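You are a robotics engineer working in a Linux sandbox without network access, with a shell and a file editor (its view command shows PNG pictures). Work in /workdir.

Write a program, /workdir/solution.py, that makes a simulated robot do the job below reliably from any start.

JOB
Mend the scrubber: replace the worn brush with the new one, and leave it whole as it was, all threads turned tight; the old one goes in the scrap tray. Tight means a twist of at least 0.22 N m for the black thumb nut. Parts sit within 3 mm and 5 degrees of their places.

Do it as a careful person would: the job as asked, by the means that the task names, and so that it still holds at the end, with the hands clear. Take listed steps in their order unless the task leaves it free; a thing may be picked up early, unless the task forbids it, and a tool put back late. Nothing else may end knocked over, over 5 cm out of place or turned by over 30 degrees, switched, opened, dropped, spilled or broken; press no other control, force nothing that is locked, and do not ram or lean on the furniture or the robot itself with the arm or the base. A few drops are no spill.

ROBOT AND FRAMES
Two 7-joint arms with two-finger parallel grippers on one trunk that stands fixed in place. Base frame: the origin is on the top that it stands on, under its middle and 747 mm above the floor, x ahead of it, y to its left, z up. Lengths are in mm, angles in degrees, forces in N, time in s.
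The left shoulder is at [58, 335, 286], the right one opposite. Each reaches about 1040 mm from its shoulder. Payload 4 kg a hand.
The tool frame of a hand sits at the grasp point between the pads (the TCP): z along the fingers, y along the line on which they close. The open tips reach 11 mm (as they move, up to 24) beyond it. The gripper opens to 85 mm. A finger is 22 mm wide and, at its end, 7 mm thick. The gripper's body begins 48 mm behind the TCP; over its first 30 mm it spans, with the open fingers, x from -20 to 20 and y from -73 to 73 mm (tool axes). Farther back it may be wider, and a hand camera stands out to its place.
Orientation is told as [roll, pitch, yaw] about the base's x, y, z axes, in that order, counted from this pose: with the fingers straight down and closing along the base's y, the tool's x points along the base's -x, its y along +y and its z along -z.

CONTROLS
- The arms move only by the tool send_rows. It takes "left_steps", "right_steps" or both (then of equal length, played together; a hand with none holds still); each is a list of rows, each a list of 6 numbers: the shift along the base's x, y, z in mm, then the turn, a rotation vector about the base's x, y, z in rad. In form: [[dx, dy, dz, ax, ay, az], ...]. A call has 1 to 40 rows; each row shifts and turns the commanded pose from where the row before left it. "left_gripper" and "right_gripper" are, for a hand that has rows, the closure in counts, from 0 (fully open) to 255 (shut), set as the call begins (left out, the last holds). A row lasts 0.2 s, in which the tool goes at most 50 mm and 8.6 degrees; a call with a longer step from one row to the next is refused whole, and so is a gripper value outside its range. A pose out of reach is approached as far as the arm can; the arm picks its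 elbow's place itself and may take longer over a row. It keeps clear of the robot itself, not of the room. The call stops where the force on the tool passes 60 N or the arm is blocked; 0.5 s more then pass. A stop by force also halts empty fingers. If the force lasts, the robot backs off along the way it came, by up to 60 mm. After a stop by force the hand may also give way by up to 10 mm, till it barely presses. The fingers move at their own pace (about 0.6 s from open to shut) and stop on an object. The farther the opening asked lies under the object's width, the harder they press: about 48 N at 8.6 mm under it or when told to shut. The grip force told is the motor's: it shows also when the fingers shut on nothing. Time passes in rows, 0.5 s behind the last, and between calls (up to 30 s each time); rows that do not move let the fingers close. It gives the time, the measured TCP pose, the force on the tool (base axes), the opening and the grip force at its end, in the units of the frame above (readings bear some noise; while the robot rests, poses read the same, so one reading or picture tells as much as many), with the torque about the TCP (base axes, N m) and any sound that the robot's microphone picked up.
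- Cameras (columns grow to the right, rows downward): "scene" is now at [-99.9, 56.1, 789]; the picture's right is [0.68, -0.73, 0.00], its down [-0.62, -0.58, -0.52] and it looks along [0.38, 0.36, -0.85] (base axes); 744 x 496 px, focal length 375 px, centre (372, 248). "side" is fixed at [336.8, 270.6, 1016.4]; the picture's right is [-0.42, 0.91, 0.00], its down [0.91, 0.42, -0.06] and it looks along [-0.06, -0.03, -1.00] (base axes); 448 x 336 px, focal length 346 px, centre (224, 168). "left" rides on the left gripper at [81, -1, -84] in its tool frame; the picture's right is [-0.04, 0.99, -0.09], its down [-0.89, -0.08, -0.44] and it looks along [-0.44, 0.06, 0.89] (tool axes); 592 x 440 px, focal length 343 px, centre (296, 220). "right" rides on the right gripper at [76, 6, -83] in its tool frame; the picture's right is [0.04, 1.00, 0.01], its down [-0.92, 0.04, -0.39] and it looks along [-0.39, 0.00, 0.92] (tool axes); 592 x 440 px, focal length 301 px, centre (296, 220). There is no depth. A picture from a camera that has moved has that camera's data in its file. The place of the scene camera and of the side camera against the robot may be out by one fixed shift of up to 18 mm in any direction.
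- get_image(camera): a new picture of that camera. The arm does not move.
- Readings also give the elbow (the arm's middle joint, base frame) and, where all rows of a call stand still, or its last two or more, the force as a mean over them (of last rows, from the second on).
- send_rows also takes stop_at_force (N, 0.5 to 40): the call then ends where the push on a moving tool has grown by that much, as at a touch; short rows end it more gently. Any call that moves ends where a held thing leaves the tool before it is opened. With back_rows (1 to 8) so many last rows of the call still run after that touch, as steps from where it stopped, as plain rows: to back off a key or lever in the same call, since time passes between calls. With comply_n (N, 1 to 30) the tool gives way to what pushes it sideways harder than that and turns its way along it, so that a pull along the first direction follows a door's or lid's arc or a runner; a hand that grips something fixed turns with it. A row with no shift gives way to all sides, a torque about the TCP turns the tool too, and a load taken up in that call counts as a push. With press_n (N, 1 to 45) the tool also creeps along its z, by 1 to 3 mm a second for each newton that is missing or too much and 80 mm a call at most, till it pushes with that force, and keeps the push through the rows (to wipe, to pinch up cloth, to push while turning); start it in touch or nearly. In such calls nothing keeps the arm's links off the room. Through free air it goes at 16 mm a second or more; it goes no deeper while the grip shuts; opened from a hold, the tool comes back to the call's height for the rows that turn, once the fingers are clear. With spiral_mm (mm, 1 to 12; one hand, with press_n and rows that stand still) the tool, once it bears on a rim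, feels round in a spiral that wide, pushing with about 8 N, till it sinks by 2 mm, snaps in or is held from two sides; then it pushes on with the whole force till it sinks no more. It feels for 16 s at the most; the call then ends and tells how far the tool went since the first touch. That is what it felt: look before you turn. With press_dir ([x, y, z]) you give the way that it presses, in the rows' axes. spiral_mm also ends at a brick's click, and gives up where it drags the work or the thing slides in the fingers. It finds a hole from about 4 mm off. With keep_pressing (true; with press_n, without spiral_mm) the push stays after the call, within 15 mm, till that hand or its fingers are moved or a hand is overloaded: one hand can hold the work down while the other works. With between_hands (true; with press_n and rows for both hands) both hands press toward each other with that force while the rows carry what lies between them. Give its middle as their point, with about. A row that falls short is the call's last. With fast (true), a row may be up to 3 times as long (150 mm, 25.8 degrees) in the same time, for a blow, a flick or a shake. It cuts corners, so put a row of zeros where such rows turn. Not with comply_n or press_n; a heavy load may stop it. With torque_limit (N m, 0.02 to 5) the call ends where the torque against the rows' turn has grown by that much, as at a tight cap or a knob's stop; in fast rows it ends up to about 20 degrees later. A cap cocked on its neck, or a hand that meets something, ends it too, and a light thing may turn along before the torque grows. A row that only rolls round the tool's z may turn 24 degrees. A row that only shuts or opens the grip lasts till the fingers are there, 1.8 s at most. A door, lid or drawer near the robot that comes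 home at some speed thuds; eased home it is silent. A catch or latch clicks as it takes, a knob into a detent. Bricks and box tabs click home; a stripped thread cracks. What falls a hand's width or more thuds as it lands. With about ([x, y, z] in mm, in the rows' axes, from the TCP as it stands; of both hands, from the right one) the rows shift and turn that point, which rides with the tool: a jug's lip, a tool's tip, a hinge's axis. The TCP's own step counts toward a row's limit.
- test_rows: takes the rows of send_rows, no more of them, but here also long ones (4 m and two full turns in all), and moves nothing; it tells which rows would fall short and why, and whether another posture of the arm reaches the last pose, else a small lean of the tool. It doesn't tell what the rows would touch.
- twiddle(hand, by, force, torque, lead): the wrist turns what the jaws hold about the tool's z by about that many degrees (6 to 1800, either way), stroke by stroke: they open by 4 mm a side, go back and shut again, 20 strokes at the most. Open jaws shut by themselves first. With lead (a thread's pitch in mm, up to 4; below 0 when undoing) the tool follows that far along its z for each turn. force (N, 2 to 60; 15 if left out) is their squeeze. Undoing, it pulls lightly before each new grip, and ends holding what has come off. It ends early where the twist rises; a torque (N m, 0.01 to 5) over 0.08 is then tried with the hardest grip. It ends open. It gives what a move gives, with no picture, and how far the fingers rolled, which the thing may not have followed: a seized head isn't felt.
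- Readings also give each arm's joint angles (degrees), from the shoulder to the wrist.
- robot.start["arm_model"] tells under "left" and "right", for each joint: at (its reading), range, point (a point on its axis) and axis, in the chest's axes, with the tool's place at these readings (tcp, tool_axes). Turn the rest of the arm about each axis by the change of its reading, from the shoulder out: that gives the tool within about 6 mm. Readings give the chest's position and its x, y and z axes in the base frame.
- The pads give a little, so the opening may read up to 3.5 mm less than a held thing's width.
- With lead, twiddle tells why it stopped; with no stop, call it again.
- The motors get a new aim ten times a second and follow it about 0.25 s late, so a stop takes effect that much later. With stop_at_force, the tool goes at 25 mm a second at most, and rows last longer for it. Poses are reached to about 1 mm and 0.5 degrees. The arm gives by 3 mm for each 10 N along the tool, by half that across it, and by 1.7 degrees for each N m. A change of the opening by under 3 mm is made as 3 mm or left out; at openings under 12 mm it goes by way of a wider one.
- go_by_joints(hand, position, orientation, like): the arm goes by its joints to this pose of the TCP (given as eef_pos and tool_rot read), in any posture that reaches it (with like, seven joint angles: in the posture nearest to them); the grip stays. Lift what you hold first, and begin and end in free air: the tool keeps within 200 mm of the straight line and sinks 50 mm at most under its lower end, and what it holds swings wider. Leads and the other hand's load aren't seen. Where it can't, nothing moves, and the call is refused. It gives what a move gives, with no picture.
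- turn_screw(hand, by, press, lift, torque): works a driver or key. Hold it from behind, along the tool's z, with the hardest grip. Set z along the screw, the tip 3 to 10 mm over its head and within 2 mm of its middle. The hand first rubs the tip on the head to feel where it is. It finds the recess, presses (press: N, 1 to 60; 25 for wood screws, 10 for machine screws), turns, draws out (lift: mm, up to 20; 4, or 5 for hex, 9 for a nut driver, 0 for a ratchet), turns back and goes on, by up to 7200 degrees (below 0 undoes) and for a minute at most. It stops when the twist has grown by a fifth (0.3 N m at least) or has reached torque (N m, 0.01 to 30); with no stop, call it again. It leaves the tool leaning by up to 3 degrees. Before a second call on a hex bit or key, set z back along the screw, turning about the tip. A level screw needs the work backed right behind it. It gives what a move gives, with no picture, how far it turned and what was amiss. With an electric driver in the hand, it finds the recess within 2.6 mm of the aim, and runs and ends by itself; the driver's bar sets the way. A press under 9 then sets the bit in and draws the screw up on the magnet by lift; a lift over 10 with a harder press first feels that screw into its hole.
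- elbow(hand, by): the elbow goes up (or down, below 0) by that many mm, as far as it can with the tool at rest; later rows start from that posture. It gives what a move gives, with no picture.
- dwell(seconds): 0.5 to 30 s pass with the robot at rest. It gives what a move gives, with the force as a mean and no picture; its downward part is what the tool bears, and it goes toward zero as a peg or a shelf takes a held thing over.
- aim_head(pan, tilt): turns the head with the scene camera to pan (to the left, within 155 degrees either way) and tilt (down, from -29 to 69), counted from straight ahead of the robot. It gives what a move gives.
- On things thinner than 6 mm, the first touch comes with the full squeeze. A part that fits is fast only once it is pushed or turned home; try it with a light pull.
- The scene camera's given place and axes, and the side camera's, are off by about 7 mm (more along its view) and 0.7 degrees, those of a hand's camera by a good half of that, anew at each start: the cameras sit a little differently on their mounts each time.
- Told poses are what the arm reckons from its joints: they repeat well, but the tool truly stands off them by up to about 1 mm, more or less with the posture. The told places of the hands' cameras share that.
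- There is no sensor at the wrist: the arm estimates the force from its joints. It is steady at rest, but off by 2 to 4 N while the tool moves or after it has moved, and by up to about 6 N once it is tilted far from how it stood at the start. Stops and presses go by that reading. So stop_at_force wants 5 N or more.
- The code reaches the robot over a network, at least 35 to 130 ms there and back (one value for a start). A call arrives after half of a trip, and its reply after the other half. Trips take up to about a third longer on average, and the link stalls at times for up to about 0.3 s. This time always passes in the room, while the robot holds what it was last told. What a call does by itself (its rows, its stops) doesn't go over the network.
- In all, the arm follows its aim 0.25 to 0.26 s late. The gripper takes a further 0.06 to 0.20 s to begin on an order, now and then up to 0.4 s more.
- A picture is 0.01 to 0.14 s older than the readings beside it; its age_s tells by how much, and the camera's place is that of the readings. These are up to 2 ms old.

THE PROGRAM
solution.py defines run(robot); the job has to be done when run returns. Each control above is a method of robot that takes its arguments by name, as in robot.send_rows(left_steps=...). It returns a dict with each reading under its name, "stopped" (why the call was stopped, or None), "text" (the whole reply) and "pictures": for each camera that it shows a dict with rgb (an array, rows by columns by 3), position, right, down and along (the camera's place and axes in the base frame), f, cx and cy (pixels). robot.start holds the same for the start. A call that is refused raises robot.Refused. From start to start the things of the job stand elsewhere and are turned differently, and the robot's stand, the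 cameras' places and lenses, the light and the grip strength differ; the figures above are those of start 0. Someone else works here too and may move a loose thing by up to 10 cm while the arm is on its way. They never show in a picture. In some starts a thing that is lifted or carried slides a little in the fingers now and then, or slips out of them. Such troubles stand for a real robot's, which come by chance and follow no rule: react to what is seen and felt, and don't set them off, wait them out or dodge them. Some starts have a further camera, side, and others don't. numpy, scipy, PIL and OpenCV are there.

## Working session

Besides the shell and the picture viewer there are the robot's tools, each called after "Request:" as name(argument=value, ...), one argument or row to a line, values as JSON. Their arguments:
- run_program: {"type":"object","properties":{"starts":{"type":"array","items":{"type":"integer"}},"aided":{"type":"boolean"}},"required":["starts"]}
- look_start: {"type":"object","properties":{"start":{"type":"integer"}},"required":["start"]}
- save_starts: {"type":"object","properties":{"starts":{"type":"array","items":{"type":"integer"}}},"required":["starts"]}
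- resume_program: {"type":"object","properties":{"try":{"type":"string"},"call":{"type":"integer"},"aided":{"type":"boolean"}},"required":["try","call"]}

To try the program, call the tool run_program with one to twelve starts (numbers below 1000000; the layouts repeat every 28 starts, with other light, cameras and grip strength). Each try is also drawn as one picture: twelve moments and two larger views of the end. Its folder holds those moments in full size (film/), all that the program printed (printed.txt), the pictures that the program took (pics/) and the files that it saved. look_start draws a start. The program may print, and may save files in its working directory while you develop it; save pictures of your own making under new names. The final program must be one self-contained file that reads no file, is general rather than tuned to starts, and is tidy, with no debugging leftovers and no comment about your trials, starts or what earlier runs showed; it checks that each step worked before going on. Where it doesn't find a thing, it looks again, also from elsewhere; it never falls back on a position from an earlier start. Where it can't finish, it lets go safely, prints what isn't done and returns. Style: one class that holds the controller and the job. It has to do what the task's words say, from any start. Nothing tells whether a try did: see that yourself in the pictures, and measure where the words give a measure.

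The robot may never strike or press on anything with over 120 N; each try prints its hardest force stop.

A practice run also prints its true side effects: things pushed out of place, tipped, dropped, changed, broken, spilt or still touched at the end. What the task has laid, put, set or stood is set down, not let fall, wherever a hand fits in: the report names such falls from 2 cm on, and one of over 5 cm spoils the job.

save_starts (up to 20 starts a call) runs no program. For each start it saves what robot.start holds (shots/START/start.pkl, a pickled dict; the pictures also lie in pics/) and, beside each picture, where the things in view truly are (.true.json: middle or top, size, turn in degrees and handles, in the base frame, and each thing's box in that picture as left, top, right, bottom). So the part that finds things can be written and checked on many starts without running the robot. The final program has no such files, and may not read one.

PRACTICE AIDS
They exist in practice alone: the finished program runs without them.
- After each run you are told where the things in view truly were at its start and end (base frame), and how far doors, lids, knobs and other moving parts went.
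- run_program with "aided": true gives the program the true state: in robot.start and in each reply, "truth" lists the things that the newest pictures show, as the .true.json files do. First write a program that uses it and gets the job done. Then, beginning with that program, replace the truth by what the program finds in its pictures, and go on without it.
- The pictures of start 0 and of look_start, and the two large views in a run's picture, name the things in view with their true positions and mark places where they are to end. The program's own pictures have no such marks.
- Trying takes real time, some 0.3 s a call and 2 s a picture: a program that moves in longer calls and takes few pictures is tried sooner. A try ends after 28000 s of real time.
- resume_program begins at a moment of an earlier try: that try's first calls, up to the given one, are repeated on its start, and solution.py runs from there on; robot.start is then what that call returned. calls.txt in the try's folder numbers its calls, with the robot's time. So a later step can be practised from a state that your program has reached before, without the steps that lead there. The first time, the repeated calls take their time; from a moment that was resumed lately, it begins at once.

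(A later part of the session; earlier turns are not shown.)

```bash
cd /workdir && sed -n 1,460p core.py
```

```text
"""Mend a boot scrubber: swap its worn side brush for the new one.

Lengths are in mm and angles in degrees; poses are 4x4 matrices in the base frame.
A part's frame lies in its top face, midway between its holes, with x along it and y toward its
bristles. The scrubber's frame lies on the bench under its middle, with y away from the worn side.
"""
from collections import deque
from itertools import combinations, islice, product
from types import SimpleNamespace as Record

import cv2
import numpy as np
from scipy.optimize import least_squares
from scipy.spatial.transform import Rotation

# The scrubber's proportions; its true scale is measured.
STUD_SPAN, BAR_SPAN, STUD_TOP, STUD_TIP = 104.0, 192.0, 90.0, 3.0
BRUSH_TOP, BAR_TOP, NUT_TOP = 69.0, 79.0, 97.0
PLATE_HALF = np.array([90.0, 120.0])
HOLE_RADIUS, LEAD = 4.3, 1.25
BOARD_TOP, TRAY_FLOOR, TRAY_RIM = 8.0, 4.0, 32.0
LOW_THING, TALL_THING = 45.0, 265.0

# The arm.
UPPER_ARM, FOREARM, HAND = 420.8, 314.3, 309.5
NEAREST, FARTHEST = 256.0, 720.0
OPEN, SHUT = 85.0, 0.0
TOUCH = 6.0
TIGHT, TWIST_NOISE = 0.22, 0.16
LIGHT_GRIP = 2.8  # this far under a nut's width, the pads slip before they could turn the loose scrubber

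MAP_STEP, MAP_HALF = 5.0, 520.0
UP = np.array([0.0, 0.0, 1.0])
FINGERS_DOWN = np.diag([1.0, -1.0, -1.0, 1.0])
inv, norm = np.linalg.inv, np.linalg.norm


def frame(point=(0, 0, 0), yaw=0.0, pitch=0.0, roll=0.0):
    pose = np.eye(4)
    pose[:3, :3] = Rotation.from_euler("ZXY", [yaw, roll, pitch], degrees=True).as_matrix()
    pose[:3, 3] = point
    return pose


def apply(pose, points):
    return np.asarray(points, float) @ pose[:3, :3].T + pose[:3, 3]


def shifted(pose, shift):
    pose = pose.copy()
    pose[:3, 3] += shift
    return pose


def at_height(pose, z):
    return shifted(pose, (z - pose[2, 3]) * UP)


def apart(pose, other, tolerance=3.0):
    """Whether two poses put some point within 100 mm of them this far apart."""
    return abs(apply(pose, 100 * np.eye(3)) - apply(other, 100 * np.eye(3))).max() > tolerance


def bearing(vector):
    return np.degrees(np.arctan2(vector[1], vector[0]))


def wrap(angle):
    return (angle + 180) % 360 - 180


def unit(vector):
    return vector / max(norm(vector), 1e-9)


def grid(xs, ys, z=0.0):
    """Points of a level grid, with rows along y and columns along x."""
    return np.stack(np.broadcast_arrays(np.asarray(xs)[None], np.asarray(ys)[:, None], z), -1)


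class ScrubberMender:
    """Controller, perception and job. A step that goes wrong raises RuntimeError."""

    def __init__(self, robot):
        self.robot = robot
        self.readings = robot.start
        self.hand = self.shoulder = self.aim = self.bracket = None
        self.mount_error = np.eye(4)
        self.idle_twists = deque(maxlen=8)
        self.scale, self.bench = 1.0, 0.0
        self.base = self.studs = self.landmarks = self.landmark_view = None
        self.relief = self.tray = self.held = self.lost = None
        self.nuts, self.parts, self.mishap_spots = [], [], []
        self.bar = self.worn = self.new = None

    # ---------------------------------------------------------------- readings

    def reading(self, name):
        return np.array(self.readings[f"{self.hand}_{name}"], float)

    def tool_pose(self, readings):
        pose = frame(readings[f"{self.hand}_eef_pos"])
        turn = Rotation.from_euler("xyz", readings[f"{self.hand}_tool_rot"], degrees=True)
        pose[:3, :3] = turn.as_matrix() @ np.diag([-1.0, 1.0, -1.0])
        return pose

    @property
    def tool(self):
        return self.tool_pose(self.readings)

    @property
    def opening(self):
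        return float(self.reading("gripper_width"))

    @property
    def twist(self):
        return float(self.reading("ft_torque")[2])

    def use(self, hand):
        """Make this the hand that all motions and pictures refer to."""
        start = self.robot.start
        joints = start["arm_model"][hand]["point"]
        self.hand = hand
        self.shoulder = np.add(start["chest position"], [*joints[0][:2], joints[1][2]])
        self.bracket = inv(self.tool_pose(start)) @ self.picture(start["pictures"][hand]).eye
        self.aim = self.tool

    # ---------------------------------------------------------------- reach

    def wrist(self, pose):
        """The wrist's place, seen from the shoulder."""
        return pose[:3, 3] - HAND * pose[:3, 2] - self.shoulder

    def attitude(self, pose):
        """The tool's lean (a rotation vector), and its heading from straight away from the shoulder."""
        axis = pose[:3, 2]
        lean = unit(np.array([axis[1], -axis[0], 0])) * np.arccos(np.clip(-axis[2], -1, 1))
        heading = bearing(Rotation.from_rotvec(-lean).apply(pose[:3, 0]))
        return lean, wrap(heading - bearing(self.wrist(pose)))

    def posture(self, pose):
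        """The joint angles that reach a pose with the elbow on top."""
        wrist = self.wrist(pose)
        span = np.clip(norm(wrist), NEAREST, FARTHEST)
        slope = np.degrees(np.arccos(unit(wrist)[2]))
        upper, lower = (np.degrees(np.arccos((span**2 + a**2 - b**2) / (2 * span * a)))
                        for a, b in ((UPPER_ARM, FOREARM), (FOREARM, UPPER_ARM)))
        hand = inv(frame(yaw=bearing(wrist), pitch=slope + lower)) @ pose @ frame(yaw=180)
        twist, bend, roll = Rotation.from_matrix(hand[:3, :3]).as_euler("ZYZ", degrees=True)
        mirror = -np.sign(self.robot.start["arm_model"][self.hand]["axis"][0][2])
        return np.array([-mirror * bearing(wrist), slope - upper, 0, upper + lower, mirror * twist, bend, mirror * roll])

    def strain(self, pose):
        """How near a pose brings the joints to their ends: 0 at ease, infinite out of reach."""
        wrist = self.wrist(pose)
        span = norm(wrist)
        if not NEAREST <= span <= FARTHEST or norm(wrist[:2]) < 170:
            return np.inf
        twist, bend, roll = self.posture(pose)[4:]
        roll = max(abs(roll), abs(self.attitude(pose)[1]))
        if abs(twist) > 70 or not 18 < bend < 108 or roll > 160:
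            return np.inf
        return (roll / 150) ** 4 + max(0, 1 - min(span - NEAREST, FARTHEST - span) / 25)

    def within_reach(self, pose):
        """The pose, moved level toward or away from the shoulder as far as the arm needs."""
        wrist = self.wrist(pose)
        radius = norm(wrist[:2])
        ends = np.sqrt(np.maximum(np.square([NEAREST, FARTHEST]) - wrist[2] ** 2, 170**2)) + [0.1, -0.1]
        return shifted(pose, wrist * [1, 1, 0] * (np.clip(radius, *ends) / radius - 1))

    @staticmethod
    def tip_reach(opening):
        """How far the finger tips stand beyond the TCP; they swing on 57 mm links."""
        return np.sqrt(57.15**2 - (opening / 2 - 5.9) ** 2) - 32.85

    def hand_outline(self, opening):
        """Outermost points of fingers, body and camera, and the camera's line of sight, in the tool's frame."""
        half, (x, y, z) = opening / 2, self.bracket[:3, 3]
        levels = [(11, half + 8, self.tip_reach(opening)), (14, half + 22, -10), (20, half + 31, -45),
                  (35, 35, -110), (35, 35, -180), (35, 35, -250)]
        body = [(i * dx, j * dy, dz) for dx, dy, dz in levels for i in (-1, 1) for j in (-1, 1)]
        sight = np.linspace([x, y, z + 15], [0, 0, 20], 5)[1:-1]
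        return np.array([*body, *product((x - 10, x + 22), (y - 40, y, y + 40), [z + 15]), *sight])

    # ---------------------------------------------------------------- motion

    def send(self, poses, opening=None, **options):
        """Run the tool through the poses, one row each. Tells whether a stop ended that early."""
        if opening is not None:
            options[f"{self.hand}_gripper"] = int(np.clip(round((OPEN - opening) * 3), 0, 255))
        for first in range(0, len(poses), 40):
            chain = [self.aim] + poses[first:first + 40]
            shifts = np.diff(np.round([pose[:3, 3] for pose in chain], 1), axis=0)  # rows count in 0.1 mm
            turns = Rotation.from_matrix([b[:3, :3] @ a[:3, :3].T for a, b in zip(chain, chain[1:])]).as_rotvec()
            options[f"{self.hand}_steps"] = np.hstack([shifts, turns]).tolist()
            self.readings = self.robot.send_rows(**options)
            stopped, short = self.readings["stopped"], "out of reach" in self.readings["text"]
            self.aim = self.tool if stopped or short else chain[-1]
            if self.reading("finger_force") < 2:
                self.idle_twists.append(self.twist)
            self.check_grip()
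            if stopped and options.keys() & {"stop_at_force", "spiral_mm", "torque_limit"}:
                return True
            if stopped or norm((self.tool - chain[-1])[:3, 3]) > 12:
                raise RuntimeError(f"the arm did not get there ({stopped or 'out of reach'})")
        return False

    def glide(self, start, goal, pace):
        """Poses from start to goal, turning the way round that the wrist's roll allows."""
        (lean0, heading0), (lean1, heading1) = self.attitude(start), self.attitude(goal)
        side0, side1 = bearing(self.wrist(start)), bearing(self.wrist(goal))
        turn, shift = wrap(side1 - side0) + heading1 - heading0, goal[:3, 3] - start[:3, 3]
        count = 1 + int(max(norm(shift) / pace, (abs(turn) + np.degrees(norm(lean1 - lean0))) / 8))
        poses = []
        for share in np.arange(1, count + 1) / count:
            pose = frame(start[:3, 3] + share * shift, side0 + heading0 + share * turn) @ FINGERS_DOWN
            pose[:3, :3] = Rotation.from_rotvec(lean0 + share * (lean1 - lean0)).as_matrix() @ pose[:3, :3]
            poses.append(pose)
        return poses

    def move(self, *stations, opening=None):
        """Move in straight lines through free air, by way of the stations."""
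        poses = [self.aim]
        for goal in stations:
            for pose in self.glide(poses[-1], goal, 25 if self.held else 35):
                poses += self.glide(poses[-1], self.within_reach(pose), 40)
        self.send(poses[1:] + self.glide(poses[-1], stations[-1], 25), opening)
        self.trim_aim()

    def swing(self, goal):
        """Cross free air by the joints, in hops short enough to run straight, bringing the elbow on top."""
        joints = self.reading("joint angles")
        astray = wrap(joints - self.posture(self.aim))
        poses = self.glide(self.aim, goal, 1e-3 + norm((goal - self.aim)[:3, 3]) / 30)
        for pose, rest in zip(map(self.within_reach, poses), np.linspace(1, 0, len(poses) + 1)[1:]):
            like = self.posture(pose) + rest * astray
            if rest and abs(like - joints)[:6].max() < 25:
                continue
            turn = Rotation.from_matrix(pose[:3, :3] * [-1, 1, -1]).as_euler("xyz", degrees=True)
            try:
                self.readings = self.robot.go_by_joints(hand=self.hand, position=pose[:3, 3].tolist(),
                                                        orientation=turn.tolist(), like=like.tolist())
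                self.aim = self.tool
            except self.robot.Refused:
                self.move(pose)
            self.check_grip()
            if self.readings["stopped"]:
                raise RuntimeError(f"the arm did not get there ({self.readings['stopped']})")
            joints = like

    def trim_aim(self):
        """Learn from where the free tool stands how its aim is off."""
        gain = 1.0 if norm((self.tool - self.aim)[:3, 3]) > 2 else 0.3
        miss = inv(self.aim) @ self.tool
        share = frame(gain * miss[:3, 3])
        share[:3, :3] = (Rotation.from_matrix(miss[:3, :3]) ** gain).as_matrix()
        self.aim = self.aim @ share

    def travel(self, goal, opening=None):
        """Go to a pose by way of a height at which hand and load clear the scrubber."""
        def clear(pose):
            points = self.hand_outline(self.opening)
            if self.held:
                points = np.vstack([points, apply(inv(self.held.grasp), self.held.corners)])
            lack = self.bench + NUT_TOP * self.scale + 25 - apply(pose, points)[:, 2].min()
            return self.within_reach(shifted(pose, max(lack, 0) * UP))

        start, end = clear(self.aim), clear(goal)
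        if self.tall_between(start[:3, 3], end[:3, 3]):
            z = max(start[2, 3], end[2, 3])
            start, end = (self.within_reach(at_height(pose, z)) for pose in (start, end))
        if apart(self.aim, goal):
            if apart(self.aim, start):
                self.move(start)
            self.swing(end)
        if apart(self.aim, goal) or opening is not None and abs(opening - self.opening) > 3:
            self.move(goal, opening=opening)

    def settle(self, goal):
        """Reach a pose as exactly as the joints' friction lets the arm."""
        for _ in range(4):
            miss = apply(self.tool, [[50, 0, 25], [-50, 0, 25]]) - apply(goal, [[50, 0, 25], [-50, 0, 25]])
            if norm(miss[:, :2], axis=1).max() < 0.6 and abs(miss[:, 2]).max() < 1.2:
                return
            self.move(goal)

    def feel(self, shift, pace=2.0, force=TOUCH):
        """Shift the tool till it touches something. Tells whether it did."""
        goal = shifted(self.aim, shift)
        for _ in range(6):
            before = self.tool[:3, 3]
            if not self.send(self.glide(self.aim, goal, pace), stop_at_force=force):
                return False
            rest = (goal - self.tool)[:3, 3] @ unit(shift)
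            self.aim = shifted(goal, -rest * unit(shift))
            if norm(self.tool[:3, 3] - before) < 1.0:
                break
        return True

    def grip(self, opening):
        self.send([self.aim], opening)

    def rise(self, z):
        """Bring the hand up to a height, with the fingers straight down."""
        heading = bearing(self.wrist(self.aim)) + self.attitude(self.aim)[1]
        self.move(self.within_reach(frame([*self.aim[:2, 3], z], heading) @ FINGERS_DOWN))

    def stow(self, hand):
        """Draw an arm up and in, out of the other one's way."""
        self.use(hand)
        side = -20 * np.sign(self.shoulder[1])
        place = apply(frame(self.shoulder, side), [250, 0, 195])
        self.rise(400)
        self.swing(frame(place, side + 0.7 * self.attitude(self.aim)[1]) @ FINGERS_DOWN)

    # ---------------------------------------------------------------- pictures

    @staticmethod
    def picture(data):
        eye = np.eye(4)
        eye[:3] = np.column_stack([data["right"], data["down"], data["along"], data["position"]])
        lens = np.array([[data["f"], 0, data["cx"] - 0.5], [0, data["f"], data["cy"] - 0.5], [0, 0, 1]])
        rgb = np.asarray(data["rgb"], np.float32)
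        return Record(rgb=rgb, eye=eye, lens=lens, clear=np.ones(rgb.shape[:2], np.uint8))

    def photo(self):
        """A picture from the working hand, with the pixels that fingers and load hide marked."""
        self.readings = self.robot.dwell(seconds=0.5)
        self.check_grip()
        shot = self.picture(self.robot.get_image(camera=self.hand)["pictures"][self.hand])
        shot.eye = shot.eye @ self.mount_error
        half = self.opening / 2
        finger = np.array([*product((-17, 17), (half - 6, half + 16), (self.tip_reach(self.opening) + 5, -15)),
                           *product((-25, 25), (half - 10, half + 36), (-15, -45))])
        bodies = [finger, finger * [1, -1, 1]]
        if self.held:
            bodies.append(apply(inv(self.held.grasp), self.held.corners * 1.1))
        for body in bodies:
            outline = self.project(shot, apply(self.tool, body)).clip(-5000, 5000).astype(np.int32)
            cv2.fillConvexPoly(shot.clear, cv2.convexHull(outline), 0)
        return shot

    @staticmethod
    def project(shot, points):
        seen = apply(inv(shot.eye), points) @ shot.lens.T
        return seen[..., :2] / np.maximum(seen[..., 2:], 1.0)

    def colours(self, shot, points):
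        pixels = self.project(shot, points).astype(np.float32)
        return cv2.remap(shot.rgb, pixels, None, cv2.INTER_CUBIC, borderMode=cv2.BORDER_REPLICATE).clip(0, 255)

    def tones(self, shot, points):
        """Colours on a log scale, on which light and colour cast only add a constant."""
        return np.log(self.colours(shot, points) + 10)

    def visible(self, shot, points):
        return cv2.remap(shot.clear, self.project(shot, points).astype(np.float32), None, cv2.INTER_NEAREST) > 0

    def aimed(self, point, distance, heading, pitch=0.0, roll=0.0, aside=0.0):
        """The tool pose at which the hand's camera has the point in the open part of its picture."""
        pose = frame(yaw=bearing(point - self.shoulder) + heading, pitch=pitch, roll=roll) @ FINGERS_DOWN
        return shifted(pose, point - apply(pose @ self.bracket, distance * unit(np.array([aside, -0.08, 1]))))

    def look_at(self, point, distance, aside=0.0):
        """Take a picture of a point from as straight above as the arm easily can."""
        now, options = self.attitude(self.aim)[1], []
        for heading, pitch, stretch in product(range(-120, 121, 15), (-15, 0, -30, -45), (1, 1.3, 1.7)):
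            pose = self.within_reach(self.aimed(point, stretch * distance, heading, pitch, aside=aside))
            sight = apply(inv(pose @ self.bracket), point)
            cost = 80 * norm(unit(sight) - unit(np.array([aside, -0.08, 1]))) ** 2 + 8 * abs(norm(sight) / distance - 1)
            cost += abs(pitch + 15) / 15 + abs(heading - now) / 120
            options.append((cost + self.strain(pose) + self.clash(pose, self.opening) / 10, pose))
        cost, pose = min(options, key=lambda option: option[0])
        if not np.isfinite(cost):
            raise RuntimeError("there is no place to look from")
        self.travel(pose, None if self.held else OPEN)
        return self.photo()

    # ---------------------------------------------------------------- finding holes

    def find_holes(self, shot, plane, reach):
        """Round holes in evenly coloured faces that lie near the origin of a plane."""
        step = 0.6 if reach < 120 else 0.9
        ticks = np.arange(-reach - 11, reach + 11, step)
        points = grid(ticks, ticks)
        flat = cv2.GaussianBlur(self.tones(shot, apply(plane, points)), (0, 0), 0.5 / step)
        radius = norm(grid(np.arange(-18, 19), np.arange(-18, 19)), axis=2) * step - HOLE_RADIUS * self.scale

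        def mean(image, zone):
            return cv2.filter2D(image, -1, zone / zone.sum())

        ring, disc = (radius > 1.7) & (radius < 5.5), radius < -0.5
        face = mean(flat, ring)
        spread = (mean(flat**2, ring) - face**2).sum(2).clip(0)
        contrast = (mean(flat**2, disc) - 2 * face * mean(flat, disc) + face**2).sum(2).clip(0)
        score = np.sqrt(contrast / (spread + 0.0016))
        peaks = (score == cv2.dilate(score, np.ones((15, 15)))) & (score > 2.5) & (abs(points).max(2) < reach)
        guesses = [*points[peaks][np.argsort(-score[peaks])[:30]]] + [np.zeros(3)] * (reach < 16)
        holes = [self.fit_rim(shot, plane, point) for point in guesses]
        size = np.array(shot.rgb.shape[1::-1])
        return [hole for hole in holes if hole.roundness > 0.72 and 0.7 < hole.size < 1.4
                and (abs(self.project(shot, hole.at) - size / 2) < size / 2 - 6).all()]

    def fit_rim(self, shot, plane, centre):
        """Fit a circle to where the face's colour ends, on rays that run in toward a hole."""
        angles = np.linspace(0, 2 * np.pi, 48, endpoint=False)
        rays = np.column_stack([np.cos(angles), np.sin(angles), np.zeros(48)])
        model, each, radius = rays + UP, np.arange(48), HOLE_RADIUS * self.scale
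        for span in (2.5, 1.5, 1.2):
            steps = np.arange(-span, span + 1.2, 0.1)
            profile = self.colours(shot, apply(plane, centre + rays[:, None] * (radius + steps)[:, None]))
            profile = (2 * profile + np.roll(profile, 1, 0) + np.roll(profile, -1, 0)) / 4
            face = profile[:, steps > span].mean(1)
            change = norm(profile - face[:, None], axis=2) + 1e-6
            depth = change.max(1)
            last = len(steps) - 1 - (change >= depth[:, None] / 2)[:, ::-1].argmax(1).clip(1)
            inner, outer = change[each, last], change[each, last + 1]
            edge = steps[last] + 0.1 * np.clip((inner - depth / 2) / np.maximum(inner - outer, 1e-6), 0, 1)
            weight = trust = np.minimum(depth / np.median(depth), 1)
            for tolerance in (1, 0.5, 0.25, 0.25):
                fit = np.linalg.lstsq(model * weight[:, None], edge * weight, rcond=None)[0]
                error = edge - model @ fit
                weight = trust / (1 + (error / tolerance) ** 2)
            centre, radius = centre + fit * [1, 1, 0], np.clip(radius + fit[2], 2.5, 7)
        red, _, blue = np.log(np.median(face, 0) + 10)
        return Record(at=apply(plane, centre), eye=shot.eye[:3, 3], size=radius / HOLE_RADIUS / self.scale,
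                      roundness=np.mean(abs(error) < 0.3), warmth=red - blue)

    def hole_near(self, shot, plane, reach):
        holes = self.find_holes(shot, plane, reach)
        return min(holes, key=lambda hole: norm(hole.at - plane[:3, 3]), default=None)

    @staticmethod
    def off_ray(hole, point):
        return norm(np.cross(point - hole.eye, unit(hole.at - hole.eye)))

    @staticmethod
    def triangulate(*sightings):
        rays = [unit(hole.at - hole.eye) for hole in sightings]
        across = [np.eye(3) - np.outer(ray, ray) for ray in rays]
        return np.linalg.solve(sum(across), sum(a @ hole.eye for a, hole in zip(across, sightings)))

    # ---------------------------------------------------------------- finding the scrubber

    def match_scrubber(self, shot, centre, reach):
        """The best match (score, pose, scale) of two bright bars, each with two dark nuts."""
        brightness = np.log(shot.rgb.min(2) + 15)
        x, y, _ = np.moveaxis(grid(np.arange(-81, 82, 3), np.arange(-21, 22, 3)), 2, 0)
        bar = np.clip((14.5 - abs(y)) / 3, 0, 1) * np.clip((np.hypot(abs(x) - STUD_SPAN / 2, y) - 13.5) / 3, 0, 1)
        bar = cv2.GaussianBlur(bar, (0, 0), 0.8)
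        bar = (bar - bar.mean()) / bar.std() / bar.size
        cells, gap, best = int(reach / 3), int(BAR_SPAN / 6), (-np.inf, None, None)
        for scale, yaw in product((0.9, 0.95, 1.0, 1.05, 1.1), range(0, 180, 6)):
            plane = frame(centre, yaw) @ np.diag([3 * scale, 3 * scale, 1, 1]) @ frame([-cells, -cells, 0])
            flat = cv2.warpPerspective(brightness, shot.lens @ (inv(shot.eye) @ plane)[:3, [0, 1, 3]],
                                       (2 * cells, 2 * cells), flags=cv2.INTER_LINEAR | cv2.WARP_INVERSE_MAP,
                                       borderMode=cv2.BORDER_REPLICATE)
            mean = cv2.blur(flat, bar.shape[::-1])
            fit = cv2.filter2D(flat, -1, bar) / np.sqrt(cv2.blur(flat**2, bar.shape[::-1]) - mean**2 + 0.03)
```

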